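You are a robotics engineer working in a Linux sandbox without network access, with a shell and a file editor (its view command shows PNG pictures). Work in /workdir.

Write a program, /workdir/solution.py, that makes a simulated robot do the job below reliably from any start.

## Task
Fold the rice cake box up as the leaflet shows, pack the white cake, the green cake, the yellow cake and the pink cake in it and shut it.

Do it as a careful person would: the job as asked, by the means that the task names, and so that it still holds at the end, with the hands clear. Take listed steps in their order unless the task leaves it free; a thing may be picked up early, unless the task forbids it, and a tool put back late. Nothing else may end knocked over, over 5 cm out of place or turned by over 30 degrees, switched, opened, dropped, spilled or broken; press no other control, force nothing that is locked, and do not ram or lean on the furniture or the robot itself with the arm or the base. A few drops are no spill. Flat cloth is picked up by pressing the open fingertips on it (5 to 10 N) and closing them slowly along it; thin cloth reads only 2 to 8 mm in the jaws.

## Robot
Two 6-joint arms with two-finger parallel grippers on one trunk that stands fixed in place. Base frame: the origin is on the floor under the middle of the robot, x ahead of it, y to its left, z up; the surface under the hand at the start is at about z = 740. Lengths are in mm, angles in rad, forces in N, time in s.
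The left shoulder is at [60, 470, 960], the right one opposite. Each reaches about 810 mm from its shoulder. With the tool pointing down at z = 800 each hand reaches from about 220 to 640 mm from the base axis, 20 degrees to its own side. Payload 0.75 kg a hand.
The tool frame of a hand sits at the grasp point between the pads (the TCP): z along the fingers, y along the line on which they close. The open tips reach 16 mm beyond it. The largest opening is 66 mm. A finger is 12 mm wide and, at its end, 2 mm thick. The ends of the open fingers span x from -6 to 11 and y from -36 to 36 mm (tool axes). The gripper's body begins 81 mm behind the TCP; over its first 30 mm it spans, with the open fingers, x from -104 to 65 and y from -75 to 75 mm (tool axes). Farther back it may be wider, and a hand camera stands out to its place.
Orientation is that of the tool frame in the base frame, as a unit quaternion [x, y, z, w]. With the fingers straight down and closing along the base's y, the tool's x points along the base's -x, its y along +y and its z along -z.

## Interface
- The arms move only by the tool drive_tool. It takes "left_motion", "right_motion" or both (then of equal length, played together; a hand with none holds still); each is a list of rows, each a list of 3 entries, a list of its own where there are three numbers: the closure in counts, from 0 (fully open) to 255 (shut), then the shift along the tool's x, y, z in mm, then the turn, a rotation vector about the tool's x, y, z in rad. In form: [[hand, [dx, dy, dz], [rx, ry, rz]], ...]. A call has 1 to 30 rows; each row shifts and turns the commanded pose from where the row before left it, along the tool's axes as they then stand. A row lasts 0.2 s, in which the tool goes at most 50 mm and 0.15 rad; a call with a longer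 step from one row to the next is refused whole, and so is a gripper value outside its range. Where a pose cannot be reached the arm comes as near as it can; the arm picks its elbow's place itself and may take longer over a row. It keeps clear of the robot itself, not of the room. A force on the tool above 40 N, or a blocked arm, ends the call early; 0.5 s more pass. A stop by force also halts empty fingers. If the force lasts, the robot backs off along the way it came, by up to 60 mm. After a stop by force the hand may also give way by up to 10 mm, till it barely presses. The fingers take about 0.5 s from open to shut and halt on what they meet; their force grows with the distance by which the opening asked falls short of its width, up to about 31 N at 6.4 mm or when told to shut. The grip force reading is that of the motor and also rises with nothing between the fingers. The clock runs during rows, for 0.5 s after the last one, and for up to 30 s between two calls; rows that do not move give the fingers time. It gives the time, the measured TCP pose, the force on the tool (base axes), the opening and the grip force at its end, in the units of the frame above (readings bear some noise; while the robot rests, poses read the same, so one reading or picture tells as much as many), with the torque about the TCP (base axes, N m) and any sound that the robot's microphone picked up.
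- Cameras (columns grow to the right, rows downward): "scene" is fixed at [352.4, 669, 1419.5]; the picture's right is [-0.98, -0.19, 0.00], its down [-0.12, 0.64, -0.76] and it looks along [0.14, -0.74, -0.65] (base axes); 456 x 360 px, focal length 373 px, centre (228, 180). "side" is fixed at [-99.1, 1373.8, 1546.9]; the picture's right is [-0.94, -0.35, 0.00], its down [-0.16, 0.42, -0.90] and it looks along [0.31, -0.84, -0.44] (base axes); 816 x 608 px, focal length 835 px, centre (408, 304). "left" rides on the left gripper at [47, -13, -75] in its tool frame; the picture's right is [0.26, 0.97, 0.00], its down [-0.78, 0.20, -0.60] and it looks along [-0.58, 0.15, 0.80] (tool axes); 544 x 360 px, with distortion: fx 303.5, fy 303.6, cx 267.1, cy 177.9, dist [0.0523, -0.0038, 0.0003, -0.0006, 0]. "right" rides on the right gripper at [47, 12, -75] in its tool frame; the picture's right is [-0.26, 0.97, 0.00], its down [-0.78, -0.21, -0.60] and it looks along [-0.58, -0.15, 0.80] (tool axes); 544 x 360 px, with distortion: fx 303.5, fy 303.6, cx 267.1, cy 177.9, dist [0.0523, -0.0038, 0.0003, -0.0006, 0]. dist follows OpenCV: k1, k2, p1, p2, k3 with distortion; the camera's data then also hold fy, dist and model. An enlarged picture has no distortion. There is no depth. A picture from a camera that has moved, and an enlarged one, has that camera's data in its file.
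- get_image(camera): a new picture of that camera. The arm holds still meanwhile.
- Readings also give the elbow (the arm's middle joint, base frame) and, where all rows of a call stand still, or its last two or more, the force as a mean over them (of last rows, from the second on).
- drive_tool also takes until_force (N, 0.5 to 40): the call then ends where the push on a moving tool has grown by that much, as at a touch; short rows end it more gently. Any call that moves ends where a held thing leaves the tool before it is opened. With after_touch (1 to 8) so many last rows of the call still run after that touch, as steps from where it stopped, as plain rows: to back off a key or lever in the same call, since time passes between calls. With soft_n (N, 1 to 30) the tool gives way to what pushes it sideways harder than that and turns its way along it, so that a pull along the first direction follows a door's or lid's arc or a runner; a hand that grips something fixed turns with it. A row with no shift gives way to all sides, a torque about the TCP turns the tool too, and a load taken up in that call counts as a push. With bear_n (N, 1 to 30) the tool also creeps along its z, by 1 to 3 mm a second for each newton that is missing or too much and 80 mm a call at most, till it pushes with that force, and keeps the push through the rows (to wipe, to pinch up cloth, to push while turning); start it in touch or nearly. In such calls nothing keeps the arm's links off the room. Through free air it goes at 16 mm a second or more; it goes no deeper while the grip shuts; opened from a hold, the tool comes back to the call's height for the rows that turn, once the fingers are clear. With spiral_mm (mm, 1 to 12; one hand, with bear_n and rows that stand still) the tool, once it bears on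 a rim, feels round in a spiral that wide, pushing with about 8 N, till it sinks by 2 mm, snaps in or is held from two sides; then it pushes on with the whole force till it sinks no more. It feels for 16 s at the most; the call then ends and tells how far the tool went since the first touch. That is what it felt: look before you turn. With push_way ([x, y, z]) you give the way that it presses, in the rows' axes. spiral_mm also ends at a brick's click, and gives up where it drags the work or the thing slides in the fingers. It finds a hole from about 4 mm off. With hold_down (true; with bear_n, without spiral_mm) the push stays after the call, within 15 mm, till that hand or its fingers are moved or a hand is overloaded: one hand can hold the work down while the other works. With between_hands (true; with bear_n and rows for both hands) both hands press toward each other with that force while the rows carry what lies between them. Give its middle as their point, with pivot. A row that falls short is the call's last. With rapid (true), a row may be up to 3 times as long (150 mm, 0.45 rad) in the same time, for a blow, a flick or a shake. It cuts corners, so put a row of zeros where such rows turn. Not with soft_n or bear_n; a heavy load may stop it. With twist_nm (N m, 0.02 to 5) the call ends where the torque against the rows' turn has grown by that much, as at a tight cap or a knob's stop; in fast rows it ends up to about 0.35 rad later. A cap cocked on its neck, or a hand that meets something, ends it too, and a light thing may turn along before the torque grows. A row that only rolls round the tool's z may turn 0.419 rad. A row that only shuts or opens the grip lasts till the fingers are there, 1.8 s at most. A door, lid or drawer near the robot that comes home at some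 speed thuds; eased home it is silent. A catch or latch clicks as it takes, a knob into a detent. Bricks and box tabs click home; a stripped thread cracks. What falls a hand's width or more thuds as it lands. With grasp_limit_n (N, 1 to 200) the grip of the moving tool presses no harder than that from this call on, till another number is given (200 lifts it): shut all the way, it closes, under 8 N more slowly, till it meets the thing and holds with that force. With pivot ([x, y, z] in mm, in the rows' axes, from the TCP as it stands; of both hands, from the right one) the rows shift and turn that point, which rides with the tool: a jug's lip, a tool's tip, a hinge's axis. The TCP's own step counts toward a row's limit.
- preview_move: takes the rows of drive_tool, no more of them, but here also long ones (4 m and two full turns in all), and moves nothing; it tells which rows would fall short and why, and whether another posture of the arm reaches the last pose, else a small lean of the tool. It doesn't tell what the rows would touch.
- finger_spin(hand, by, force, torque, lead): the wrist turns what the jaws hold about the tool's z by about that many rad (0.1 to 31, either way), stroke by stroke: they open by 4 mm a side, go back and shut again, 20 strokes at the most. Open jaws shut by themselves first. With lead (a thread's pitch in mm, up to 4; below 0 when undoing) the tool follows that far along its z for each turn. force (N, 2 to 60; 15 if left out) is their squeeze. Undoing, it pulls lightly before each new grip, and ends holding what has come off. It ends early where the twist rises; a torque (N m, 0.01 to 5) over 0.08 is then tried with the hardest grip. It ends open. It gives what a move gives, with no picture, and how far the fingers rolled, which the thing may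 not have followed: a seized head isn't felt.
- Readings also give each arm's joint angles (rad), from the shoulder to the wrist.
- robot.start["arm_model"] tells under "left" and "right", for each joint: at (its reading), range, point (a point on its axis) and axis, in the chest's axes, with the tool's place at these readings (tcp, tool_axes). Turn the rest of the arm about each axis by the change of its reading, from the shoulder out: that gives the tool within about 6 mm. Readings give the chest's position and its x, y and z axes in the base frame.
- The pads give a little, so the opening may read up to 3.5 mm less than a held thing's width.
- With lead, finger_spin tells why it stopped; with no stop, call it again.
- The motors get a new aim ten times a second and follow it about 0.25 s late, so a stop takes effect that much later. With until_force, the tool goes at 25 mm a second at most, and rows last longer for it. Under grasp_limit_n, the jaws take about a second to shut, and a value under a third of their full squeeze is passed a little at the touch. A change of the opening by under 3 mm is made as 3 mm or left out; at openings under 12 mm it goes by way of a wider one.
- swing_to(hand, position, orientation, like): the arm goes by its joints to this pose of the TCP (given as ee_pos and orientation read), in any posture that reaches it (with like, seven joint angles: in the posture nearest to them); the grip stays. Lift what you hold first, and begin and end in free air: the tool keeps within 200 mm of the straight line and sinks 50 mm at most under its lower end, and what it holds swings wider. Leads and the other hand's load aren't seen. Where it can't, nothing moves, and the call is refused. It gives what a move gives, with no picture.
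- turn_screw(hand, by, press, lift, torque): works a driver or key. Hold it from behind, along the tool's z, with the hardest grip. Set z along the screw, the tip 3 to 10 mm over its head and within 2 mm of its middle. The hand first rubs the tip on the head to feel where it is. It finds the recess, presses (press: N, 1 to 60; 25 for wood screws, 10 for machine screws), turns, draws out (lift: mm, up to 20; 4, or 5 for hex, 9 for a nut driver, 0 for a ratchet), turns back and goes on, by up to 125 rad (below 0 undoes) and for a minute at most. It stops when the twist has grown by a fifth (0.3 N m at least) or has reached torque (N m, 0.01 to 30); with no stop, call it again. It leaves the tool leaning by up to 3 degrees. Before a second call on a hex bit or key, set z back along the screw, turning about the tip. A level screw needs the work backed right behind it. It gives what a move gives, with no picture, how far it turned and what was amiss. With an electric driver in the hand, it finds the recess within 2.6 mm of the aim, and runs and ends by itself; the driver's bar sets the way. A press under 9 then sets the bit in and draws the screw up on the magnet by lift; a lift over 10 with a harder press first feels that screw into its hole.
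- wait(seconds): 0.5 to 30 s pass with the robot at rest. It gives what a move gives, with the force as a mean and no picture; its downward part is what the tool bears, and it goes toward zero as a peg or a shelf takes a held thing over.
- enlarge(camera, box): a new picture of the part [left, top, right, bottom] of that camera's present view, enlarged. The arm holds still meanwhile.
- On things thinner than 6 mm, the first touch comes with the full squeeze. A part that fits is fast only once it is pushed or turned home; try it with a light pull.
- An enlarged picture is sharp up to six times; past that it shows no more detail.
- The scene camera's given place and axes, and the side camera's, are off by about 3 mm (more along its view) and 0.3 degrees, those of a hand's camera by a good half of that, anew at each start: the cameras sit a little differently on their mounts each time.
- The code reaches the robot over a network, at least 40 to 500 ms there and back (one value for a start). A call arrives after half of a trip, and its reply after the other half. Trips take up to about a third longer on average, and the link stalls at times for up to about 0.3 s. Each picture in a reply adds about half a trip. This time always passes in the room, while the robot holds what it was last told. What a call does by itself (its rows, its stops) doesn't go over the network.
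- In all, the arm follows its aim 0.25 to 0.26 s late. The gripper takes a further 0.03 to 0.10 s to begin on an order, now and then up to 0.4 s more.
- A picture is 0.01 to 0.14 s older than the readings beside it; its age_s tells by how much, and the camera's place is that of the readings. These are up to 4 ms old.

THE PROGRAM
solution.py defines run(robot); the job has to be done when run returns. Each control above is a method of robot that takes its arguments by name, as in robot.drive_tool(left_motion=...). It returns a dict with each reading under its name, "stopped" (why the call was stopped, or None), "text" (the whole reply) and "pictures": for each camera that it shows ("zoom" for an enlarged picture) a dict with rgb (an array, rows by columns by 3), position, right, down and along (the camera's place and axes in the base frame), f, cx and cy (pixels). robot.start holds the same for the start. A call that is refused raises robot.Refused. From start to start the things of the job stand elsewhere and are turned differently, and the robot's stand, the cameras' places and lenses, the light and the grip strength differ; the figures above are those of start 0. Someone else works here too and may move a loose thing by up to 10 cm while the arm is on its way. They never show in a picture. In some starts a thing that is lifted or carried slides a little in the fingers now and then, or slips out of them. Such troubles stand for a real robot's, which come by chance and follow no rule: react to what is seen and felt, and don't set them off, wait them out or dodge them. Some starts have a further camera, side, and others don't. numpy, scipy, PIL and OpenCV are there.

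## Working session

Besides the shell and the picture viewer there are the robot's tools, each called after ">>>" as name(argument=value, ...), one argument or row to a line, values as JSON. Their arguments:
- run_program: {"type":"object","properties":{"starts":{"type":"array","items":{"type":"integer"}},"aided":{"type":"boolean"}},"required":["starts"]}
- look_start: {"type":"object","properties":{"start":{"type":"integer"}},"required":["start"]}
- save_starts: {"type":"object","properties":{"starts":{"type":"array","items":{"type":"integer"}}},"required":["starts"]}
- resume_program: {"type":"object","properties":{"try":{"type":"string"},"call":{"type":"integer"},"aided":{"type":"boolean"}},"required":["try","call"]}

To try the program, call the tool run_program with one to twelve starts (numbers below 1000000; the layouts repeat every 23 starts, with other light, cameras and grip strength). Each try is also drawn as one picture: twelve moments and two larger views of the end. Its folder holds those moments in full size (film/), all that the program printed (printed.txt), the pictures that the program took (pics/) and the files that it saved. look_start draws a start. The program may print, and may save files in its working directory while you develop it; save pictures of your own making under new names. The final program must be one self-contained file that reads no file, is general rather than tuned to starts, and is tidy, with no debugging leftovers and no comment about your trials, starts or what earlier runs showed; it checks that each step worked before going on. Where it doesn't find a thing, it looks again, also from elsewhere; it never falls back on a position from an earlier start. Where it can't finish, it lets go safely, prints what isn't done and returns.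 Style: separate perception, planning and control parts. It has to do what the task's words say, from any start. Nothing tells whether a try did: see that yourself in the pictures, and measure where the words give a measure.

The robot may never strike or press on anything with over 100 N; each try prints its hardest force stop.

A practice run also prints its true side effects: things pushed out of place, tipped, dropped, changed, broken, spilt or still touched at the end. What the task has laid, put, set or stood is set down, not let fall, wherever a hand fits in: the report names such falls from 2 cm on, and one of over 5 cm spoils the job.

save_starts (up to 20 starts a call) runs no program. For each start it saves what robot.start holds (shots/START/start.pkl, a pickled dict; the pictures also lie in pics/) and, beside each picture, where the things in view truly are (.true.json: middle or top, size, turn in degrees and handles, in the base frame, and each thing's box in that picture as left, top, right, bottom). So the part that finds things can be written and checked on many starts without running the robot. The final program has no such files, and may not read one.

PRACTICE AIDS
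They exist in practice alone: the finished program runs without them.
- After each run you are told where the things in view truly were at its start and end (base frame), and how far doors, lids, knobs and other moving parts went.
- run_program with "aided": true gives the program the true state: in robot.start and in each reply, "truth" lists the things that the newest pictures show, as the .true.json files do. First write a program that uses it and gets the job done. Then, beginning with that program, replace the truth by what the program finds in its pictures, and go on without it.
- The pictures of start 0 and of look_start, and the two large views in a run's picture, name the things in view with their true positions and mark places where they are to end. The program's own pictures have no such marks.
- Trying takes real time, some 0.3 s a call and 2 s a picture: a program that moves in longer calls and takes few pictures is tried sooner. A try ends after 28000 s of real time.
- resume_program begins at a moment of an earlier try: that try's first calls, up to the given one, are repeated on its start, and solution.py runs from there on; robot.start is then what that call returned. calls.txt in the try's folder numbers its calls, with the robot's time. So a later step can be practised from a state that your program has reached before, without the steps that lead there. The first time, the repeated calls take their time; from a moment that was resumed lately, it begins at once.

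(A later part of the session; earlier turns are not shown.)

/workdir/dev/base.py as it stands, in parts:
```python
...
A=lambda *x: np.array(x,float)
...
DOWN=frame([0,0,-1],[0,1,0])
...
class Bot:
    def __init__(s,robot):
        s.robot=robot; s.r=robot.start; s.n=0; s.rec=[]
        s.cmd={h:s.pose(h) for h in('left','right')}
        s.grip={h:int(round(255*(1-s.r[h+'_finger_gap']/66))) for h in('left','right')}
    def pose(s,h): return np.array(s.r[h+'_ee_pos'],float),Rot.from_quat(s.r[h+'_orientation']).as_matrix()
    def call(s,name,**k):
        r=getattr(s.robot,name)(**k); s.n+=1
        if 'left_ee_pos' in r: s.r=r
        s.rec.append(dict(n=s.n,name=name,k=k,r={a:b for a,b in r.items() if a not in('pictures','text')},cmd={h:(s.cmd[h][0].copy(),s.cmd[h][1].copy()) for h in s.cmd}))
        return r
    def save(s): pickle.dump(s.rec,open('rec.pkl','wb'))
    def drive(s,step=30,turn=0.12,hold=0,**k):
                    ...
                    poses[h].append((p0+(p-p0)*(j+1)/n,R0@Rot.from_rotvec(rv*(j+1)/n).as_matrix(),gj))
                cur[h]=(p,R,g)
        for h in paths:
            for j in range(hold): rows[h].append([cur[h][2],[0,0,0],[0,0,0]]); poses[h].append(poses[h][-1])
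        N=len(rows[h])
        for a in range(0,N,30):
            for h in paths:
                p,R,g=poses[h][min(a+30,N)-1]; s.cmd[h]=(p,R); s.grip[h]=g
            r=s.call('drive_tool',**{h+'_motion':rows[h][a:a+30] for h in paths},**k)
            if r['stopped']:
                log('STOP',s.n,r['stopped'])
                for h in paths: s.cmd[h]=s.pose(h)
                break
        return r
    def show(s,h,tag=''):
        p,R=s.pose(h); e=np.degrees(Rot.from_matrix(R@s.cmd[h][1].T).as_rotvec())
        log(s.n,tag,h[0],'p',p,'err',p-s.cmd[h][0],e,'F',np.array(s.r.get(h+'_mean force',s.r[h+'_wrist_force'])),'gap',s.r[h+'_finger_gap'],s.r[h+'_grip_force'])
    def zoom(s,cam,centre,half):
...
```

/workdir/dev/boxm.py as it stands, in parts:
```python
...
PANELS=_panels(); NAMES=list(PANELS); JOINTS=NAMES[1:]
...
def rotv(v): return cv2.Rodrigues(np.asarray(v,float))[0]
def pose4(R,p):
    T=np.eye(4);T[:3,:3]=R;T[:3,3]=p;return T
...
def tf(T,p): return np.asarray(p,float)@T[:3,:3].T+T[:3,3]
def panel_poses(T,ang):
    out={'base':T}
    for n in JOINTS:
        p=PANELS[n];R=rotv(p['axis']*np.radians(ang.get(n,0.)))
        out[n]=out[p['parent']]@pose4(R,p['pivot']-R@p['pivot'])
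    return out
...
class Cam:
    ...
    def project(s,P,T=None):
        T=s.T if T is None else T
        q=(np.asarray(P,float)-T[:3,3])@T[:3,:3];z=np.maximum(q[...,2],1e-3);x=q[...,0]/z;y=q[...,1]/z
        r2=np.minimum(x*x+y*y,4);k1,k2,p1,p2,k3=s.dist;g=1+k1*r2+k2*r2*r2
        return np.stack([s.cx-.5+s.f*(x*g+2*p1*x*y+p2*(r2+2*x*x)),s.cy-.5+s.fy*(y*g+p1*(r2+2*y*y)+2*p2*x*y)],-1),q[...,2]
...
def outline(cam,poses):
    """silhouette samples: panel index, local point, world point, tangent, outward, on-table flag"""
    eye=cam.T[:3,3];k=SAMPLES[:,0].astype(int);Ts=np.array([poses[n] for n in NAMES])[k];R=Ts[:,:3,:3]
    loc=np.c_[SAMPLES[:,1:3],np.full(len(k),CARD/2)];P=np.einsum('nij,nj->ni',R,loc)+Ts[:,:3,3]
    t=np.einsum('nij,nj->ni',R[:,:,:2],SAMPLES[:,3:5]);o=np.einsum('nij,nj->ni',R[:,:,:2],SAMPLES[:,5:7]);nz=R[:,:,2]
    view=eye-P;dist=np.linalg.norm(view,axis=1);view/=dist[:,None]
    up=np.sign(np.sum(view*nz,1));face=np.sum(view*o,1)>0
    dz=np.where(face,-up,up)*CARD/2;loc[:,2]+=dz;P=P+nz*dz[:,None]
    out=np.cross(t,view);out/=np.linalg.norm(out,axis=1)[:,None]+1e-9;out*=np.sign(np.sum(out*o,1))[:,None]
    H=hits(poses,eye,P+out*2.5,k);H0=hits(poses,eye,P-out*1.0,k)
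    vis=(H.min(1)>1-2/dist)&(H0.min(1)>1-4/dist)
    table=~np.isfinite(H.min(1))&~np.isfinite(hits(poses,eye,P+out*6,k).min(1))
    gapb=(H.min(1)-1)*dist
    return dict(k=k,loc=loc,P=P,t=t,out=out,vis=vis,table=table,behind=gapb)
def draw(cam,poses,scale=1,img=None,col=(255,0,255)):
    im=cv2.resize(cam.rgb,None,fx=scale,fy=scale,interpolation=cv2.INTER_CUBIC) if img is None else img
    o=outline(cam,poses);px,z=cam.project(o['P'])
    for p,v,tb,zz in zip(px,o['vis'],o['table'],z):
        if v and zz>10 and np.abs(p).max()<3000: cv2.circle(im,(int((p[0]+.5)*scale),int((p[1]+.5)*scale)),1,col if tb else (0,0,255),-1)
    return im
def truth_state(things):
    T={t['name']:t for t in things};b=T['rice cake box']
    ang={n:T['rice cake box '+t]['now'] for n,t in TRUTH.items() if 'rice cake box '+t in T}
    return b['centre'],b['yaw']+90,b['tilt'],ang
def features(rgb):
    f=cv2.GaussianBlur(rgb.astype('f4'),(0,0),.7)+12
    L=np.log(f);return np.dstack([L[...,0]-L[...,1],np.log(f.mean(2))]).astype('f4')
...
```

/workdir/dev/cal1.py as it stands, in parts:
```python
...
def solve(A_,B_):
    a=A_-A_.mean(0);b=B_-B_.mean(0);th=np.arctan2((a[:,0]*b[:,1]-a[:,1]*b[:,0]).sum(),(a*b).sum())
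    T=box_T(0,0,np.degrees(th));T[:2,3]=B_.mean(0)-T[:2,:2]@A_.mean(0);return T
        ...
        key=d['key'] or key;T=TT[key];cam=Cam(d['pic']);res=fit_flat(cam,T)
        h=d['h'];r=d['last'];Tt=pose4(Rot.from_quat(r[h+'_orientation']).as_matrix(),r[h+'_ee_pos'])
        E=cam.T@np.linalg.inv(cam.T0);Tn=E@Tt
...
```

View /tmp/m.png

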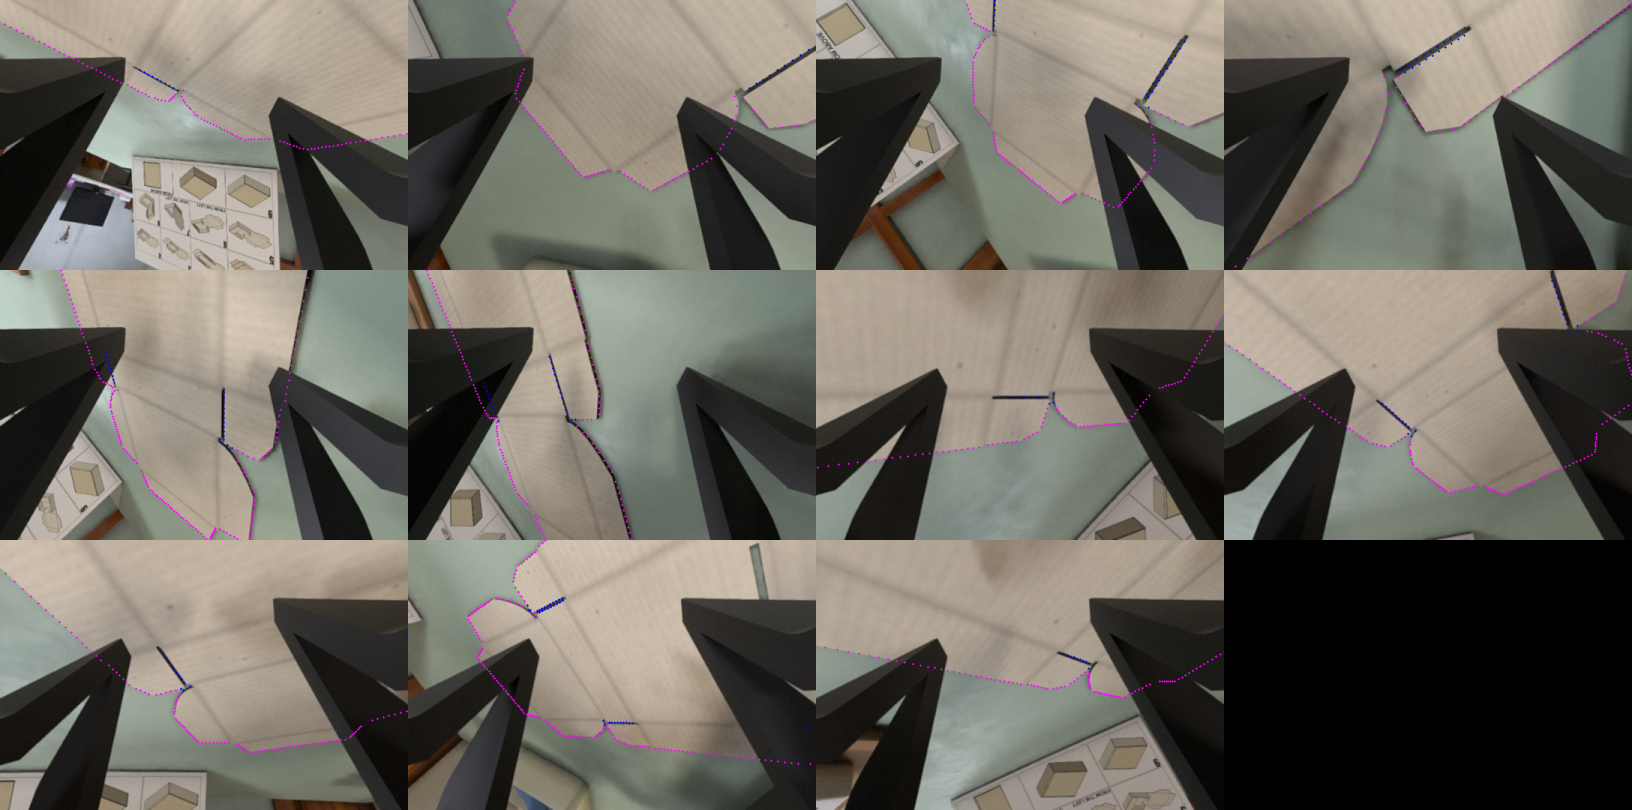

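```bash
cd /workdir; cat > dev/kin.py <<'E'
import numpy as np, cv2
from boxm import rotv,pose4,tf
IDX=[0,1,3,4,5,6]
class Kin:
    def __init__(s,m,chest=(0,0,960.)):
        s.at=np.array(m['at'])[IDX];s.range=np.array(m['range'])[IDX];s.pt=np.array(m['point'])[IDX]+chest
        s.ax=np.array(m['axis'])[IDX];s.ax/=np.linalg.norm(s.ax,axis=1)[:,None]
        u,_,vt=np.linalg.svd(np.array(m['tool_axes']).T);s.tool=pose4(u@vt,np.array(m['tcp'])+chest)
    def fk(s,q,full=False):
        T=np.eye(4);pts=[];axs=[]
        for i in range(6):
            pts.append(tf(T,s.pt[i]));axs.append(T[:3,:3]@s.ax[i])
            R=rotv(s.ax[i]*(q[i]-s.at[i]));T=T@pose4(R,s.pt[i]-R@s.pt[i])
        T=T@s.tool
        return (T,np.array(pts),np.array(axs)) if full else T
    def jac(s,q):
        T,p,a=s.fk(q,True);return T,np.vstack([np.cross(a,T[:3,3]-p).T,a.T])
    def gravity(s,q):
        T,p,a=s.fk(q,True);g=np.array([0,0,-9.81e-3])
        ms=[(1,.8,p[1]*.3+p[2]*.7),(2,.32,p[2]*.47+p[3]*.53),(3,.41,(p[3]+p[4])/2),(4,.11,p[4]*.3+p[5]*.7),(5,.75,tf(T,[-15,0,-115]))]
        return np.array([sum(a[j]@np.cross(c-p[j],m*g) for k,m,c in ms if k>=j) for j in range(6)])
E
cat > dev/cal2.py <<'E'
import sys,pickle; sys.path.insert(0,'/workdir/dev')
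from kin import *
from scipy.optimize import least_squares
np.set_printoptions(precision=2,suppress=True,linewidth=200)
def lg(T): return np.r_[T[:3,3],cv2.Rodrigues(T[:3,:3])[0].ravel()]
for run in sys.argv[1:]:
  D=pickle.load(open(run+'/cal2.pkl','rb'))
  for h in('left','right'):
    K=Kin(D['model'][h],D['start']['chest position']);ds=[d for d in D['data'] if d['h']==h and d['fit']]
    Q=[np.array(d['last'][h+'_joint angles'])[IDX] for d in ds]
    print(h,'fk err',np.abs([lg(np.linalg.inv(K.fk(q))@d['read'])*[1,1,1,57,57,57] for q,d in zip(Q,ds)]).max(0))
    G=np.array([K.gravity(q) for q in Q]);print(' grav',G.min(0),G.max(0))
    def cam0(d):
        p=d['pic'];R=np.column_stack([p['right'],p['down'],p['along']]);u,_,vt=np.linalg.svd(R);return pose4(u@vt,p['position'])
    M=[np.linalg.inv(d['read'])@cam0(d) for d in ds]
    W=[np.linalg.cholesky(np.linalg.inv(d['fit']['cov']*.25+np.diag(np.array([.4,.4,.4,.002,.002,.002])**2))).T for d in ds]
    for use in(['off'],['off','cam'],['off','cam','flex'],['off','cam','flex','play'],['off','cam','flex','play','base'],['off','cam','flex','gain'],['off','cam','flex','play','gain','base']):
        sd=dict(off=np.full(6,.06),cam=np.array([2,2,2,.004,.004,.004]),flex=np.array([1e-6,.01,.02,.05,.05,.05]),play=np.array([1e-6,1e-6,1e-6,.01,.01,.01]),base=np.array([3,3,3,.005,.005,.005]),gain=np.full(6,.02))
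        def res(x,raw=False):
            P={k:np.zeros(6) for k in sd}
            for i,k in enumerate(use):P[k]=x[6*i:6*i+6]*sd[k]
            out=[]
            for q,g,d,m,w in zip(Q,G,ds,M,W):
                T=pose4(rotv(P['base'][3:]),[0,0,0]);T[:3,3]=P['base'][:3]+K.pt[1]-T[:3,:3]@K.pt[1]
                T=T@K.fk(q+P['off']+P['flex']*g+P['play']*np.tanh(g/.03)+P['gain']*q)@np.linalg.inv(K.fk(q))@d['read']
                C=T@m@pose4(rotv(P['cam'][3:]),P['cam'][:3])
                e=lg(np.linalg.inv(d['true']@m)@C);out.append(e if raw else w@e)
            return (np.array(out),P) if raw else np.r_[np.ravel(out),x]
        o=least_squares(res,np.zeros(6*len(use)),loss='soft_l1',f_scale=2);e,P=res(o.x,True)
        print(' ',use,'cost',round(o.cost),'med',np.median(np.abs(e),0)*[1,1,1,57,57,57])
        if len(use)>2:
            for k in use: print('       ',k,P[k]*([1,1,1,57.3,57.3,57.3] if k in('cam','base') else 57.3))
E
python3 dev/cal2.py runs/007_start14
```

```text
left fk err [0.63 0.7  0.58 0.17 0.16 0.17]
 grav [ 0.    4.19  0.41 -0.35 -0.67 -0.02] [0.   7.23 3.6  0.26 0.47 0.1 ]
  ['off'] cost 317 med [1.15 1.21 0.97 0.3  0.49 0.15]
  ['off', 'cam'] cost 216 med [1.35 1.34 0.56 0.3  0.47 0.15]
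  ['off', 'cam', 'flex'] cost 201 med [1.34 1.23 0.74 0.23 0.43 0.14]
        off [ 1.81 -0.57  0.88 -3.91 -1.84  2.26]
        cam [ 0.35 -1.3   2.47 -0.3  -0.14 -0.13]
        flex [-0.    0.03 -0.07  0.56  0.43 -2.47]
  ['off', 'cam', 'flex', 'play'] cost 191 med [1.3  1.21 0.69 0.24 0.38 0.14]
        off [ 1.81 -0.58  0.85 -3.92 -1.82  2.54]
        cam [ 0.33 -1.26  2.33 -0.31 -0.14 -0.13]
        flex [-0.    0.04 -0.07 -0.77  0.56 -1.08]
        play [-0.    0.   -0.    0.32 -0.05 -0.39]
  ['off', 'cam', 'flex', 'play', 'base'] cost 141 med [1.2  0.51 0.86 0.16 0.24 0.07]
        off [ 1.14 -0.64  0.68 -4.03 -1.7   2.04]
        cam [ 0.29  1.21  1.29  0.   -0.04 -0.06]
        flex [-0.   -0.01 -0.06 -0.84  0.06 -0.82]
        play [-0.    0.   -0.    0.24 -0.03 -0.29]
        base [-4.2  -4.66 -2.06  0.29  0.29 -0.01]
  ['off', 'cam', 'flex', 'gain'] cost 183 med [1.36 1.34 0.75 0.21 0.39 0.11]
        off [ 1.61 -0.18  1.45 -3.97 -1.56  2.19]
        cam [ 0.14 -1.34  2.77 -0.3  -0.03 -0.04]
        flex [-0.   -0.06 -0.09 -0.08 -0.25 -2.5 ]
        gain [ 0.29  0.4  -0.21  0.09 -0.49  0.18]
  ['off', 'cam', 'flex', 'play', 'gain', 'base'] cost 139 med [1.23 0.44 0.75 0.16 0.25 0.07]
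        off [ 1.09 -0.71  1.73 -4.05 -1.71  2.03]
        cam [ 0.24  1.41  0.79  0.   -0.05 -0.06]
        flex [-0.   -0.04 -0.12 -0.78  0.12 -0.89]
        play [ 0.   -0.    0.    0.22 -0.03 -0.27]
        gain [ 0.08  0.02 -0.3   0.01 -0.    0.02]
        base [-3.12 -5.51 -3.04  0.28  0.3  -0.01]
right fk err [0.69 0.58 0.92 0.13 0.12 0.12]
 grav [ 0.    7.44  3.3  -0.21 -0.05 -0.05] [ 0.   10.24  4.08  0.36  0.42  0.06]
  ['off'] cost 264 med [1.75 0.96 1.07 0.23 0.33 0.07]
  ['off', 'cam'] cost 222 med [1.1  1.29 1.39 0.2  0.29 0.07]
  ['off', 'cam', 'flex'] cost 205 med [1.04 1.11 1.22 0.18 0.28 0.09]
        off [ 0.6  -0.03  1.66 -3.17  0.78 -4.15]
        cam [ 0.96  0.99  0.37  0.08  0.03 -0.04]
        flex [-0.    0.09 -0.54 -0.54  0.09  2.2 ]
  ['off', 'cam', 'flex', 'play'] cost 204 med [1.01 1.12 1.22 0.18 0.28 0.11]
        off [ 0.6  -0.02  1.65 -3.17  0.79 -4.15]
        cam [ 0.95  0.98  0.38  0.08  0.03 -0.04]
        flex [ 0.    0.09 -0.53 -0.47  0.2   0.15]
        play [ 0.   -0.    0.   -0.01 -0.04  0.11]
  ['off', 'cam', 'flex', 'play', 'base'] cost 167 med [0.81 1.1  0.89 0.17 0.21 0.06]
        off [ 0.82  0.37  0.8  -2.68  0.42 -4.03]
        cam [0.54 0.34 0.77 0.03 0.12 0.03]
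        flex [-0.    0.03 -0.1  -0.1  -0.29  0.  ]
        play [-0.    0.    0.   -0.01  0.02  0.03]
        base [ 2.75  1.14  2.27 -0.23 -0.62  0.01]
  ['off', 'cam', 'flex', 'gain'] cost 196 med [0.97 1.25 1.29 0.16 0.28 0.07]
        off [ 1.04  1.18  3.27 -3.2   0.41 -4.13]
        cam [ 1.    1.5  -0.32  0.05  0.04 -0.04]
        flex [ 0.   -0.07 -0.8  -0.54  0.81  2.12]
        gain [-0.44  0.46 -0.49  0.05  0.15  0.  ]
  ['off', 'cam', 'flex', 'play', 'gain', 'base'] cost 154 med [0.85 0.95 1.15 0.2  0.18 0.07]
        off [ 0.73  1.62  3.53 -2.73  0.26 -4.01]
        cam [ 0.59  0.54  0.35 -0.    0.13  0.04]
        flex [-0.   -0.24 -0.35 -0.08  0.24 -0.66]
        play [-0.   -0.   -0.   -0.   -0.03 -0.1 ]
        gain [ 0.1   0.81 -0.79  0.16 -0.05  0.13]
        base [ 4.11  3.29  0.33 -0.18 -0.63  0.01]
```

```bash
cd /workdir
cat >> dev/kin.py <<'E'
    def ik(s,T,q,n=40):
        q=np.array(q,float);w=np.array([1,1,1,200,200,200.])
        for i in range(n):
            C,J=s.jac(q);e=np.r_[T[:3,3]-C[:3,3],cv2.Rodrigues(T[:3,:3]@C[:3,:3].T)[0].ravel()]*w
            if np.linalg.norm(e)<.02: break
            J=J*w[:,None];dq=np.linalg.solve(J.T@J+np.eye(6)*(4+np.linalg.norm(e)*3),J.T@e);dq*=min(1,.4/np.abs(dq).max())
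            q=np.clip(q+dq,s.range[:,0],s.range[:,1])
        return q,np.linalg.norm(e)
E
cat > solution.py <<'E'
import sys; sys.path.insert(0,'/workdir/dev')
from base import *
from kin import *
def run(robot):
    b=Bot(robot); rng=np.random.default_rng(1); data=[]
    K={h:Kin(robot.start['arm_model'][h]) for h in('left','right')}
    cur={}
    for k in range(3):
        P={'left':A(330+30*k,280-60*k,860),'right':A(330+30*k,-330+130*k,880)}
        b.drive(step=45,**{h:[(P[h],DOWN)] for h in P})
        for i in range(16):
            d=rng.normal(size=3)*(18 if i<10 else 4); R=Rot.from_rotvec(rng.normal(size=3)*(.1 if i<10 else .02)).as_matrix()@DOWN
            b.drive(step=[8,30][i%2],**{h:[(P[h]+d,R)] for h in P})
            if i%4==3: b.call('wait',seconds=1)
    pickle.dump(robot.start['arm_model'],open('model.pkl','wb'))
    b.save()
E
cat > dev/fric.py <<'E'
import sys,pickle; sys.path.insert(0,'/workdir/dev')
from kin import *
np.set_printoptions(precision=1,suppress=True,linewidth=200)
from PIL import Image,ImageDraw
run=sys.argv[1];rec=pickle.load(open(run+'/rec.pkl','rb'));M=pickle.load(open(run+'/model.pkl','rb'))
im=Image.new('RGB',(1500,560),'white');dr=ImageDraw.Draw(im)
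for hi,h in enumerate(('left','right')):
    K=Kin(M[h]);prev=None;E=[];Dq=[];G=[];Wt=[]
    for r in rec:
        q=np.array(r['r'][h+'_joint angles'])[IDX];qc,e=K.ik(pose4(r['cmd'][h][1],r['cmd'][h][0]),q)
        if prev is not None:
            if r['name']=='wait': Wt.append((q-prev)*1000)
            else: E.append((q-qc)*1000);Dq.append((qc-prev)*1000);G.append(K.gravity(q))
        prev=q
    E,Dq,G=map(np.array,(E,Dq,G));print(h,'creep',np.abs(Wt).mean(0))
    for j in range(6):
        m=np.abs(Dq[:,j])>30;X=np.c_[np.ones(m.sum()),np.sign(Dq[m,j]),G[m,j]-G[m,j].mean(),np.sign(Dq[m,j])*(G[m,j]-G[m,j].mean())];c=np.linalg.lstsq(X,E[m,j],rcond=None)[0]
        print(j,c,'sd',np.std(E[m,j]-X@c).round(1),'g',G[m,j].mean().round(1))
        x0,y0=125+250*j,140+280*hi;dr.line([x0-110,y0,x0+110,y0],fill='gray');dr.line([x0,y0-120,x0,y0+120],fill='gray')
        for k in(-20,-10,10,20): dr.line([x0-3,y0-k*5,x0+3,y0-k*5],fill='gray')
        for i,(a,b) in enumerate(zip(Dq[:,j],E[:,j])):
            x=x0+np.clip(a,-110,110);y=y0-b*5;dr.ellipse([x-2,y-2,x+2,y+2],fill=['red','green','blue'][min(2,(i+1)//17)])
im.save('/tmp/m.png')
E
```

```text
(no output)
```

>>> run_program(
  starts=[14],
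)

```text
start 14: the program ran to its end; ended at 84 s after 63 calls; force stops 0; side effects: none; picture: runs/008_start14/film.png
truly, at the start (base frame, mm): rice cake box middle [295.0, 65.0, 741.0], turned -58.0 degrees; white cake middle [402.0, -223.0, 767.0], turned -157.0 degrees; rice cake box inside top [297.0, 66.0, 743.0], turned -58.0 degrees; green cake middle [315.0, -263.0, 767.0], turned -149.0 degrees; yellow cake middle [442.0, -310.0, 767.0], turned -161.0 degrees; pink cake middle [355.0, -351.0, 767.0], turned -153.0 degrees; rice cake box right side middle [354.0, -30.0, 741.0], turned to 0.0 degrees (shut 90.0, open 0.0); rice cake box right front ear middle [262.0, -86.0, 741.0], turned to -0.0 degrees (shut 90.0, open 0.0); rice cake box front wall middle [205.0, 9.0, 741.0], turned to -0.0 degrees (shut 90.0, open 0.0); rice cake box wall top middle [181.0, -6.0, 741.0], turned to -0.0 degrees (shut 90.0, open 0.0); cake board middle [379.0, -287.0, 746.0], turned -155.0 degrees; rice cake box inner wall middle [158.0, -20.0, 741.0], turned to -0.0 degrees (shut 90.0, open 0.0); rice cake box right back ear middle [444.0, 26.0, 741.0], turned to 0.0 degrees (shut 90.0, open 0.0); rice cake box back wall middle [386.0, 121.0, 741.0], turned to -0.0 degrees (shut 90.0, open 0.0); rice cake box left side middle [237.0, 160.0, 741.0], turned to 0.0 degrees (shut 90.0, open 0.0); rice cake box left back ear middle [327.0, 215.0, 741.0], turned to 0.0 degrees (shut 90.0, open 0.0)
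truly, at the end (base frame, mm): rice cake box middle [295.0, 65.0, 741.0], turned -58.0 degrees; white cake middle [402.0, -223.0, 767.0], turned -157.0 degrees; rice cake box inside top [297.0, 66.0, 743.0], turned -58.0 degrees; green cake middle [315.0, -263.0, 767.0], turned -149.0 degrees; yellow cake middle [442.0, -310.0, 767.0], turned -161.0 degrees; pink cake middle [355.0, -351.0, 767.0], turned -153.0 degrees; rice cake box back wall middle [386.0, 121.0, 741.0], turned to -0.0 degrees (shut 90.0, open 0.0); rice cake box lid middle [472.0, 174.0, 741.0], turned to 0.0 degrees (shut 90.0, open 0.0); rice cake box left back ear middle [327.0, 215.0, 741.0], turned to 0.0 degrees (shut 90.0, open 0.0); rice cake box right side middle [354.0, -30.0, 741.0], turned to 0.0 degrees (shut 90.0, open 0.0); rice cake box left lid wing middle [421.0, 261.0, 741.0], turned to 0.0 degrees (shut 90.0, open 0.0); rice cake box right back ear middle [444.0, 26.0, 741.0], turned to 0.0 degrees (shut 90.0, open 0.0); rice cake box right front ear middle [262.0, -86.0, 741.0], turned to -0.0 degrees (shut 90.0, open 0.0); rice cake box left side middle [237.0, 160.0, 741.0], turned to 0.0 degrees (shut 90.0, open 0.0); rice cake box right lid wing middle [527.0, 90.0, 741.0], turned to 0.0 degrees (shut 90.0, open 0.0); rice cake box lid flap middle [554.0, 225.0, 741.0], turned to 0.0 degrees (shut 90.0, open 0.0)
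truly, parts that move: rice cake box right side turns from 90 (shut) to 0 (open) degrees: 0 at the start, 0 to 0 on the way, 0 at the end; rice cake box right front ear turns from 90 (shut) to 0 (open) degrees: -0 at the start, -0 to -0 on the way, -0 at the end; rice cake box front wall turns from 90 (shut) to 0 (open) degrees: -0 at the start, -0 to -0 on the way, -0 at the end; rice cake box wall top turns from 90 (shut) to 0 (open) degrees: -0 at the start, -0 to -0 on the way, -0 at the end; rice cake box inner wall turns from 90 (shut) to 0 (open) degrees: -0 at the start, -0 to -0 on the way, -0 at the end; rice cake box right back ear turns from 90 (shut) to 0 (open) degrees: 0 at the start, 0 to 0 on the way, 0 at the end; rice cake box back wall turns from 90 (shut) to 0 (open) degrees: -0 at the start, -0 to -0 on the way, -0 at the end; rice cake box left side turns from 90 (shut) to 0 (open) degrees: 0 at the start, 0 to 0 on the way, 0 at the end
```

```bash
cd /workdir; d=$(ls -d runs/* | tail -1); python3 dev/fric.py $d
```

```text
left creep [0.3 0.9 1.5 1.2 1.2 0.3]
0 [-0.7 -4.7  0.   0. ] sd 2.3 g 0.0
1 [ -1.  -11.    1.7  -2.4] sd 2.1 g 6.5
2 [  3.  -10.4 -12.2  -0.7] sd 3.5 g 3.3
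3 [ 13.4  -4.7 -21.   11. ] sd 4.6 g 0.1
4 [-2.8 -3.1  8.4 11.6] sd 4.4 g 0.1
5 [  -6.4   -7.9 -322.5   87.4] sd 5.5 g 0.0
right creep [0.7 0.9 2.1 1.9 2.  1.2]
0 [-0.2 -5.1  0.   0. ] sd 2.2 g 0.0
1 [  4.9 -11.5   3.3  -0.7] sd 2.9 g 6.4
2 [ -0.9 -10.   -4.8  -0.8] sd 3.7 g 3.4
3 [ -3.7  -4.6 -15.7 -16.5] sd 3.7 g 0.1
4 [ 1.9 -3.7 -3.4  3.9] sd 4.1 g 0.1
5 [  2.2  -6.1  27.7 -75.3] sd 3.7 g 0.0
```

View /tmp/m.png

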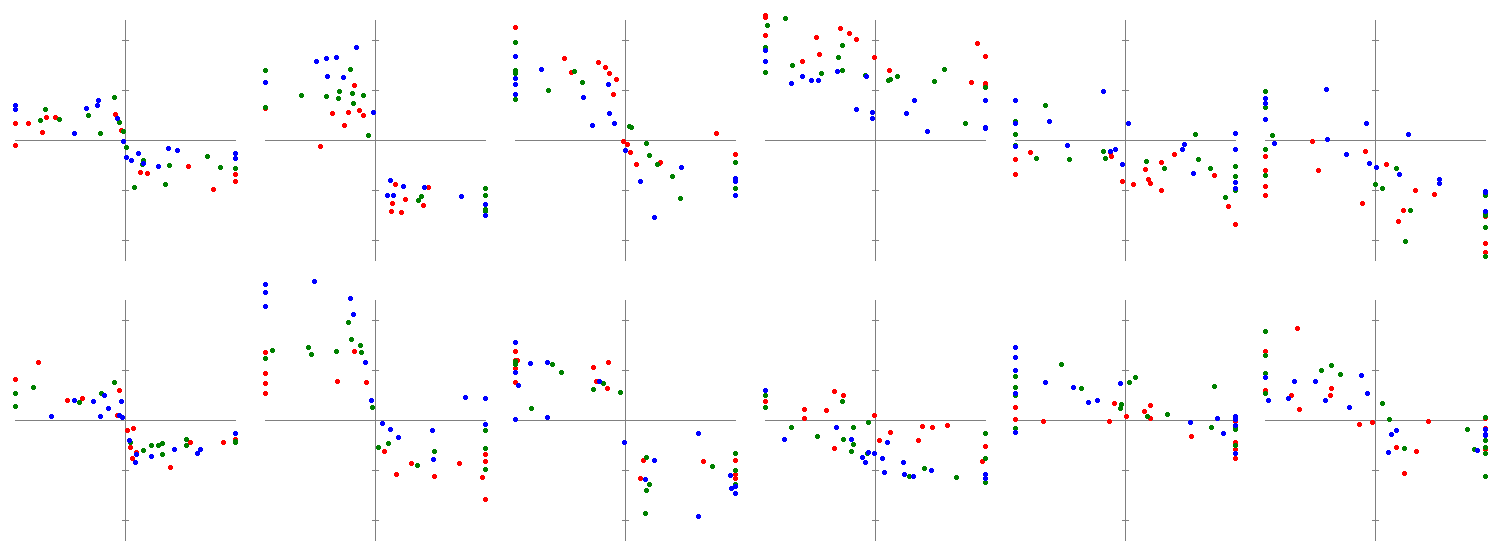

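```bash
cd /workdir; cat > dev/core.py <<'E'
import numpy as np, cv2, pickle, time
from boxm import *
from kin import IDX
from scipy.spatial.transform import Rotation as Rot
A=lambda *x: np.array(x,float)
def unit(v): v=np.asarray(v,float); return v/np.linalg.norm(v)
def frame(z,y):
    z=unit(z); y=np.asarray(y,float); y=unit(y-z*(y@z)); return np.column_stack([np.cross(y,z),y,z])
def rot(axis,deg): return rotv(unit(axis)*np.radians(deg))
def logR(R): return Rot.from_matrix(R).as_rotvec()
def inv(T): return pose4(T[:3,:3].T,-T[:3,:3].T@T[:3,3])
def small(x): return pose4(rotv(x[3:]),x[:3])
def about(x,c): R=rotv(x[3:]); return pose4(R,c-R@c+x[:3])
def twists(R,c):
    """world twists [v at origin, w] of shifts along and turns about the axes R through c"""
    return np.vstack([np.c_[R.T,np.zeros((3,3))],np.c_[np.cross(c,R.T),R.T]])
DOWN=frame([0,0,-1],[0,1,0]);TIP=16.
LOG=open('log.txt','a')
def log(*a): print(*[np.round(x,1).tolist() if isinstance(x,np.ndarray) else (round(float(x),2) if isinstance(x,(float,np.floating)) else x) for x in a],file=LOG,flush=True)
class Kin:
    def __init__(s,m,chest):
        s.at=np.array(m['at'])[IDX];s.range=np.array(m['range'])[IDX];s.pt=np.array(m['point'])[IDX]+chest
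        s.ax=np.array(m['axis'])[IDX];s.ax/=np.linalg.norm(s.ax,axis=1)[:,None]
        u,_,vt=np.linalg.svd(np.array(m['tool_axes']).T);s.tool=pose4(u@vt,np.array(m['tcp'])+chest)
    def chain(s,q):
        R=np.eye(3);p=np.zeros(3);pts=np.empty((6,3));axs=np.empty((6,3))
        for i in range(6):
            pts[i]=R@s.pt[i]+p;axs[i]=R@s.ax[i];R=R@rotv(s.ax[i]*(q[i]-s.at[i]));p=pts[i]-R@s.pt[i]
        return pose4(R,p)@s.tool,pts,axs
    def fk(s,q): return s.chain(q)[0]
    def ik(s,T,q,n=30):
        q=np.array(q,float)
        for i in range(n):
            C,p,a=s.chain(q);e=np.r_[T[:3,3]-C[:3,3],200*cv2.Rodrigues(T[:3,:3]@C[:3,:3].T)[0].ravel()];err=np.linalg.norm(e)
            if err<.03: break
            J=np.vstack([np.cross(a,C[:3,3]-p).T,200*a.T]);dq=np.linalg.solve(J.T@J+np.eye(6)*(4+3*err),J.T@e)
            q=np.clip(q+dq*min(1,.4/np.abs(dq).max()),s.range[:,0]+.03,s.range[:,1]-.03)
        return q,err
HANDS=('left','right')
SL={'box':slice(0,6),'ang':slice(6,20),'scene':slice(20,26),'side':slice(26,32)}
for _i,_h in enumerate(HANDS):
    for _j,_k in enumerate(('off','mount','base','local')): SL[_h+_k]=slice(32+24*_i+6*_j,38+24*_i+6*_j)
LOCAL=A(1.2,1.2,1.2,.005,.005,.005)
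ANC=np.array([[j in chain(n) for j in JOINTS] for n in NAMES],float)
class Est:
    def __init__(s,kin):
        s.kin=kin;s.x=np.zeros(80);sd=np.zeros(80);s.lastq={}
        sd[SL['box']]=[30,30,.2,.001,.001,.2];sd[SL['ang']]=.002
        for c in('scene','side'): sd[SL[c]]=[3,3,4,.005,.005,.005]
        for h in HANDS:
            sd[SL[h+'off']]=[.02,.015,.02,.05,.04,.05];sd[SL[h+'mount']]=[1.3,1.3,1.3,.003,.003,.003];sd[SL[h+'base']]=[2,2,2,.004,.004,.002];sd[SL[h+'local']]=LOCAL
        s.P=np.diag(sd**2)
    def box(s):
        b=s.x[:6];return pose4(rotv([b[3],b[4],0])@rotv([0,0,b[5]]),b[:3]+[0,0,740])
    def angles(s): return dict(zip(JOINTS,np.degrees(s.x[SL['ang']])))
    def poses(s): return panel_poses(s.box(),s.angles())
    def reset(s,i,val,sd):
        s.P[i,:]=0;s.P[:,i]=0;s.P[i,i]=sd**2;s.x[i]=val
    def set_box(s,x,y,deg,sd=10,sdeg=3):
        for i,v,d in((0,x,sd),(1,y,sd),(5,np.radians(deg),np.radians(sdeg))): s.reset(i,v,d)
    def loosen(s,mm,deg):
        for i,d in((0,mm),(1,mm),(5,np.radians(deg))): s.P[i,i]+=d*d
    def set_angle(s,n,deg,sd): s.reset(6+JOINTS.index(n),np.radians(deg),np.radians(sd))
    def sd(s,n): i=6+JOINTS.index(n);return np.degrees(np.sqrt(s.P[i,i]))
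    def tool(s,h,q):
        K=s.kin[h];return about(s.x[SL[h+'base']],K.pt[1])@K.fk(q+s.x[SL[h+'off']])@small(s.x[SL[h+'local']])
    def joints(s,h,T,q):
        K=s.kin[h];off=s.x[SL[h+'off']];rg=K.range;K.range=rg+off[:,None]
        q,e=K.ik(inv(about(s.x[SL[h+'base']],K.pt[1]))@T@inv(small(s.x[SL[h+'local']])),q+off);K.range=rg;return q-off,e
    def moved(s,h,q):
        if h in s.lastq:
            rho=np.exp(-np.linalg.norm((q-s.lastq[h])*[1.5,1.5,1.5,.7,.7,.7])/.7);i=SL[h+'local']
            s.x[i]*=rho;s.P[i,:]*=rho;s.P[:,i]*=rho;s.P[i,i]+=np.diag(LOCAL**2*(1-rho**2))
        s.lastq[h]=q
    def place(s,cam):
        """sets cam.T from the state; gives the twists of the camera for every state entry"""
        W=np.zeros((80,6));h=cam.name
        if h in HANDS:
            K=s.kin[h];B=about(s.x[SL[h+'base']],K.pt[1]);T,p,a=K.chain(cam.q+s.x[SL[h+'off']]);T=B@T@small(s.x[SL[h+'local']])
            cam.tool=T;cam.T=T@inv(K.fk(cam.q))@cam.T0@small(s.x[SL[h+'mount']])
            W[SL[h+'off']]=np.c_[np.cross(p,a),a];W[SL[h+'base']]=twists(np.eye(3),K.pt[1]);W[SL[h+'local']]=twists(T[:3,:3],T[:3,3]);W[SL[h+'mount']]=twists(cam.T[:3,:3],cam.T[:3,3])
        else:
            cam.T=cam.T0@small(s.x[SL[h]]);W[SL[h]]=twists(cam.T[:3,:3],cam.T[:3,3])
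        return W
    def jacobian(s,cam,W,poses,k,P,nn):
        px=cam.project(P)[0];g=np.stack([np.sum((cam.project(P+e*.1)[0]-px)*nn,1)*10 for e in np.eye(3)],1);G=np.c_[g,np.cross(P,g)]
        W=-W;W[SL['box']]=twists(np.eye(3),poses['base'][:3,3])
        for i,n in enumerate(JOINTS):
            a=poses[n][:3,:3]@PANELS[n]['axis'];W[6+i]=np.r_[np.cross(tf(poses[n],PANELS[n]['pivot']),a),a]
        J=G@W.T;J[:,SL['ang']]*=ANC[k];return px,J
    def update(s,cams,rounds=7,maxr=45):
        x0=s.x.copy();P0=s.P.copy();P0i=np.linalg.inv(P0);Pc=P0.copy();info={}
        for cam in cams: cam.F=features(cam.rgb)
        for rd in range(rounds):
            ms=[];poses=s.poses();cap=max(2.5,maxr*.55**rd)
            for cam in cams:
                m=s.match(cam,poses,P0,cap)
                if m: ms.append((cam,m))
            if not ms: s.x=x0;return dict(n=0,inl=0,of=0)
            for it in range(4):
                Hs=P0i.copy();b=P0i@(s.x-x0);poses=s.poses();Ts=np.array([poses[n] for n in NAMES]);R=[]
                for cam,m in ms:
                    W=s.place(cam);T=Ts[m['k']];P=np.einsum('nij,nj->ni',T[:,:3,:3],m['loc'])+T[:,:3,3]
                    px,J=s.jacobian(cam,W,poses,m['k'],P,m['nn']);res=np.sum((px-m['tgt'])*m['nn'],1)
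                    sg=np.maximum(m['sg'],m['rg']/4*.75**it);wt=m['w']/(1+(res/sg)**2)**2/sg**2*.5
                    Hs+=(J.T*wt)@J;b+=(J.T*wt)@res;R.append(np.abs(res)/m['sg']);cam.match=dict(m,res=res)
                s.x=s.x-np.linalg.solve(Hs,b)
        for cam in cams: s.place(cam)
        Pn=np.linalg.inv(Hs);s.P=(Pn+Pn.T)/2;R=np.concatenate(R);d=s.x-x0
        return dict(n=len(R),inl=int((R<1.5).sum()),of=sum(m['of'] for c,m in ms),chi=float(np.sqrt(d@P0i@d)))
    def match(s,cam,poses,P0,cap):
        W=s.place(cam);o=outline(cam,poses);Hh,Wd=cam.F.shape[:2]
        px,z=cam.project(o['P']);n=cam.project(o['P']+o['out'])[0]-px;tt=cam.project(o['P']+o['t'])[0]-px;fore=np.linalg.norm(tt,axis=1)
        tt/=fore[:,None]+1e-9;nn=np.c_[-tt[:,1],tt[:,0]];nn*=np.sign(np.sum(nn*n,1))[:,None];scale=cam.f/np.maximum(z,1)
        ok=o['vis']&(o['table']|(o['behind']>8))&(z>30)&(px[:,0]>4)&(px[:,0]<Wd-5)&(px[:,1]>4)&(px[:,1]<Hh-5)&(fore>.25*scale)
        if ok.sum()<5: return None
        k,loc,P,px,nn,tt,tb,scale=[a[ok] for a in(o['k'],o['loc'],o['P'],px,nn,tt,o['table'],scale)]
        _,J=s.jacobian(cam,W,poses,k,P,nn);rg=np.clip(3*np.sqrt(np.einsum('ij,jk,ik->i',J,P0,J))+1.5,2.5,cap);R=int(np.ceil(rg.max()))
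        w=3 if cap>6 else 2;t=np.arange(-R-w,R+w+.1);prof=0
        for a in(-2,0,2):
            g=((px+tt*a)[:,None]+nn[:,None]*t[None,:,None]).astype('f4')
            prof=prof+cv2.remap(cam.F,g[...,0],g[...,1],cv2.INTER_LINEAR,borderMode=cv2.BORDER_REPLICATE)/3
        c=np.cumsum(np.pad(prof,((0,0),(1,0),(0,0))),1);i=np.arange(w,len(t)-w);a=(c[:,i]-c[:,i-w])/w;b=(c[:,i+w+1]-c[:,i+1])/w;t=t[i]
        lit=(a[...,1]>3.9)&(b[...,1]>3.9)
        sc=np.where(tb[:,None],(a-b)[...,0]/.05,np.abs(a-b)[...,1]/.08*((a[...,0]>.02)&(b[...,0]>.02)))*lit
        j=(np.minimum(sc,3+.1*sc)*(1-.35*np.abs(t)/rg[:,None])*(np.abs(t)<=rg[:,None])).argmax(1);r=np.arange(len(j))
        for _ in range(2):
            j=np.clip(j,1,len(t)-2);j=j+np.argmax(np.c_[sc[r,j-1],sc[r,j]+1e-6,sc[r,j+1]],1)-1
        j=np.clip(j,1,len(t)-2);den=sc[r,j-1]-2*sc[r,j]+sc[r,j+1]
        d=t[j]+np.clip(.5*(sc[r,j-1]-sc[r,j+1])/np.where(den<-1e-6,den,-1e9),-1,1);good=sc[r,j]>1
        seen=int(lit[:,len(t)//2].sum())
        if good.sum()<5: return None
        sg=np.hypot(.5,np.where(tb,.3,1.2)*scale)
        return dict(k=k[good],loc=loc[good],nn=nn[good],tgt=(px+nn*d[:,None])[good],rg=rg[good],sg=sg[good],w=np.where(tb,1,.5 if cap<15 else .1)[good],of=seen)
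FRIC=A(5,11,10,4,3,6)*1e-3
class Arm:
    def __init__(s,h,bot):
        s.h=h;r=bot.r;s.cmd=pose4(Rot.from_quat(r[h+'_orientation']).as_matrix(),r[h+'_ee_pos']);s.q=np.array(r[h+'_joint angles'])[IDX]
        s.lead=np.zeros(6);s.bias=np.zeros(6);s.grip=0
class Bot:
    def __init__(s,robot):
        s.robot=robot;s.r=robot.start;s.n=0;s.shots=[];s.truth=None
        s.kin={h:Kin(robot.start['arm_model'][h],np.array(robot.start['chest position'])) for h in HANDS}
        s.est=Est(s.kin);s.arm={h:Arm(h,s) for h in HANDS}
        s.cams={k:dict({a:b for a,b in v.items() if a!='rgb'},shape=v['rgb'].shape[:2]) for k,v in robot.start['pictures'].items()}
    def __getstate__(s): return {k:({a:b for a,b in v.items() if a!='pictures'} if k=='r' else [] if k=='shots' else v) for k,v in s.__dict__.items() if k!='robot'}
    def mark(s): pickle.dump(s,open(f'state{s.n}.pkl','wb'));log('MARK',s.n,'t',s.r['time_s'])
    def call(s,name,**k):
        r=getattr(s.robot,name)(**k);s.n+=1
        if 'left_ee_pos' in r: s.r=r
        if r.get('truth'): s.truth=r['truth']
        for line in r['text'].split('\n'):
            if 'sound' in line or 'heard' in line or 'short' in line or 'click' in line: log('   >>',s.n,line)
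        return r
    def q(s,h): return np.array(s.r[h+'_joint angles'])[IDX]
    def true(s,h):
        q=s.q(h);return s.est.tool(h,q)
    def tip(s,h): return tf(s.true(h),[0,0,TIP])
    def btip(s,h): return tf(inv(s.est.box()),s.tip(h))
    def aim(s,h):
        T=s.est.tool(h,s.arm[h].q);return tf(T,[0,0,TIP]),T[:3,:3]
    def resync(s,h):
        a=s.arm[h];g=a.grip;s.arm[h]=Arm(h,s);s.arm[h].grip=g
    def drive(s,step=30,turn=.12,hold=0,ff=1.,**k):
        """waypoints (tip, R, grip) in the true base frame"""
        paths={h:k.pop(h) for h in HANDS if h in k};m=max(len(p) for p in paths.values());seq={h:[] for h in paths}
        cur={h:(*s.aim(h),s.arm[h].grip) for h in paths}
        for i in range(m):
            tg={};n=1
            for h,pth in paths.items():
                w=tuple(pth[min(i,len(pth)-1)])+(None,None);p0,R0,g0=cur[h]
                p=p0 if w[0] is None else np.array(w[0],float);R=R0 if w[1] is None else w[1];g=g0 if w[2] is None else w[2]
                rv=logR(R0.T@R);tg[h]=(p,R,g,rv);n=max(n,int(np.ceil(np.linalg.norm(p-p0)/step-1e-3)),int(np.ceil(np.linalg.norm(rv)/turn-1e-3)))
            for h in paths:
                p0,R0,g0=cur[h];p,R,g,rv=tg[h]
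                for j in range(1,n+1):
                    Rj=R0@rotv(rv*j/n);seq[h].append((pose4(Rj,p0+(p-p0)*j/n-Rj[:,2]*TIP),int(round(g0+(g-g0)*j/n))))
                cur[h]=(p,R,g)
        plan={}
        for h in paths:
            a=s.arm[h];q,lead,C=a.q,a.lead,a.cmd;plan[h]=[]
            for T,g in seq[h]+seq[h][-1:]*hold:
                qn,e=s.est.joints(h,T,q)
                if e>3: raise RuntimeError(f'unreachable {h} {T[:3,3].round()} {e:.0f} {np.degrees(qn).round()}')
                if np.abs(qn-q).max()>.5: log('!! joint jump',h,np.degrees(q),np.degrees(qn))
                lead=np.clip(lead+(qn-q)*3,-FRIC*ff,FRIC*ff);q=qn;N=s.kin[h].fk(q+lead-a.bias);D=inv(C)@N
                d=D[:3,3];rv=logR(D[:3,:3]);d=d*min(1,49.5/(np.linalg.norm(d)+1e-9));rv=rv*min(1,.149/(np.linalg.norm(rv)+1e-9))
                C=C@pose4(rotv(rv),d);plan[h].append(([g,d.tolist(),rv.tolist()],q,lead,C))
        N=len(plan[h])
        for a0 in range(0,N,30):
            r=s.call('drive_tool',**{h+'_motion':[p[0] for p in plan[h][a0:a0+30]] for h in paths},**k)
            for h in paths:
                a=s.arm[h];row,a.q,a.lead,a.cmd=plan[h][min(a0+30,N)-1];a.grip=row[0]
            if r['stopped']:
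                log('STOP',s.n,r['stopped'])
                for h in paths: s.resync(h)
                break
        return r
    def settle(s,hs,gain=.8):
        for h in hs:
            a=s.arm[h];e=s.q(h)-a.q;a.bias=a.bias+gain*e;a.lead=np.where(e*a.lead>0,np.where(np.abs(e)>.004,-a.lead,a.lead),a.lead)
        return s.drive(**{h:[(None,)] for h in hs})
    def swing(s,h,tip,R,q0=None):
        a=s.arm[h];q,e=s.est.joints(h,pose4(R,tip-R[:,2]*TIP),a.q if q0 is None else q0);T=s.kin[h].fk(q)
        r=s.call('swing_to',hand=h,position=T[:3,3].tolist(),orientation=Rot.from_matrix(T[:3,:3]).as_quat().tolist(),like=np.insert(q,2,0).tolist())
        a.cmd=T;a.q=q;a.lead=np.zeros(6);a.bias=np.zeros(6);return r
    def show(s,h,tag=''):
        p,R=s.aim(h);T=s.true(h);Rb=s.est.box()[:3,:3]
        log(s.n,tag,h[0],'tip',s.btip(h),'err',Rb.T@(s.tip(h)-p),'F',Rb.T@np.array(s.r.get(h+'_mean force',s.r[h+'_wrist_force'])),'gap',s.r[h+'_finger_gap'],'q',np.degrees(s.q(h)).round().astype(int).tolist())
    def picture(s,name,centre=None,half=170):
        if centre is None: pic=s.call('get_image',camera=name)['pictures'][name]
        else:
            c=s.cams[name];d=np.asarray(centre,float)-c['position'];z=d@c['along']
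            x=c['cx']+c['f']*(d@c['right'])/z;y=c['cy']+c['f']*(d@c['down'])/z;H,W=c['shape'];w=min(W/2,c['f']*half/z);h=w*H/W
            x=np.clip(x,w,W-w);y=np.clip(y,h,H-h)
            pic=s.call('enlarge',camera=name,box=[int(round(v)) for v in(x-w,y-h,x+w,y+h)])['pictures']['zoom']
        return s.camera(name,pic)
    def camera(s,name,pic):
        cam=Cam(pic);cam.name=name;cam.n=s.n
        if name in HANDS: cam.q=s.q(name);s.est.moved(name,cam.q)
        return cam
    def look(s,*names,half=170,at=(0,0,20),fit=True,tag=''):
        cams=[s.picture(n,None if n in HANDS else tf(s.est.box(),at),half) for n in names]
        pickle.dump(dict(est=s.est,cams=cams,truth=s.truth),open(f'look{s.n}.pkl','wb'))
        res=s.est.update(cams) if fit else None
        for c in cams:
            s.est.place(c);im=draw(c,s.est.poses()) if fit else c.rgb;cv2.imwrite(f'v{c.n:03d}_{c.name}.png',im[...,::-1])
        b=s.est.x;msg=[s.n,tag,names,res and {k:round(v,1) for k,v in res.items()},'box',A(b[0],b[1],np.degrees(b[5]))] if fit else [s.n,tag]
        if s.truth:
            try:
                c,yaw,tilt,ang=truth_state(s.truth['things'] if isinstance(s.truth,dict) else s.truth);e=s.est.angles()
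                msg+=['TRUE',c,yaw,tilt,' '.join(f'{n}={a:.0f}'+(f'({e[n]:.0f})' if fit else '') for n,a in ang.items() if abs(a)>.6 or abs(e[n])>2)]
            except KeyError: pass
        log(*msg);return res
    def W(s,*p): return tf(s.est.box(),p)
    def D(s,*d): return s.est.box()[:3,:3]@A(*d)
def load(robot,path):
    b=pickle.load(open('/workdir/runs/'+path,'rb'));b.robot=robot;b.n=0;return b
E
cat > solution.py <<'E'
import sys; sys.path.insert(0,'/workdir/dev')
from core import *
def run(robot):
    b=Bot(robot);e=b.est
    c,yaw,_,_=truth_state(robot.start['truth']);e.set_box(c[0],c[1],yaw,3,1)
    P=robot.start['pictures']
    log(e.update([b.camera(n,P[n]) for n in('scene','side') if n in P]),e.x[:6])
    b.swing('right',A(330,-330,930),DOWN);b.swing('left',A(330,230,930),DOWN)
    sh={'left':A(60,470,960),'right':A(60,-470,960)}
    def views(h,L):
        for p,tilt,side,yaw in L:
            p=A(*p);rad=unit((p-sh[h])*A(1,1,0));tan=np.cross([0,0,1],rad)
            R=rot(tan,-tilt)@rot(rad,side)@rot([0,0,1],yaw)@DOWN
            b.drive(step=45,turn=.14,**{h:[(p,R)]});b.show(h);b.look(h)
    views('left',[((300,100,900),0,0,0),((350,100,860),-10,15,-60),((380,60,850),0,-15,-130),((330,150,830),-15,0,-100),((330,60,810),-10,-10,30)])
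    b.drive(left=[(A(330,300,900),DOWN)],step=45)
    views('right',[((300,0,900),10,0,20),((350,0,860),30,15,80),((380,-20,850),15,-15,130),((330,0,830),35,-10,50),((300,20,810),10,10,-10)])
    for h in HANDS: log(h,np.degrees(e.x[SL[h+'off']]),np.degrees(np.sqrt(np.diag(e.P)[SL[h+'off']])),e.x[SL[h+'mount']][:3],e.x[SL[h+'base']][:3])
    b.mark()
E
```

```text
(no output)
```

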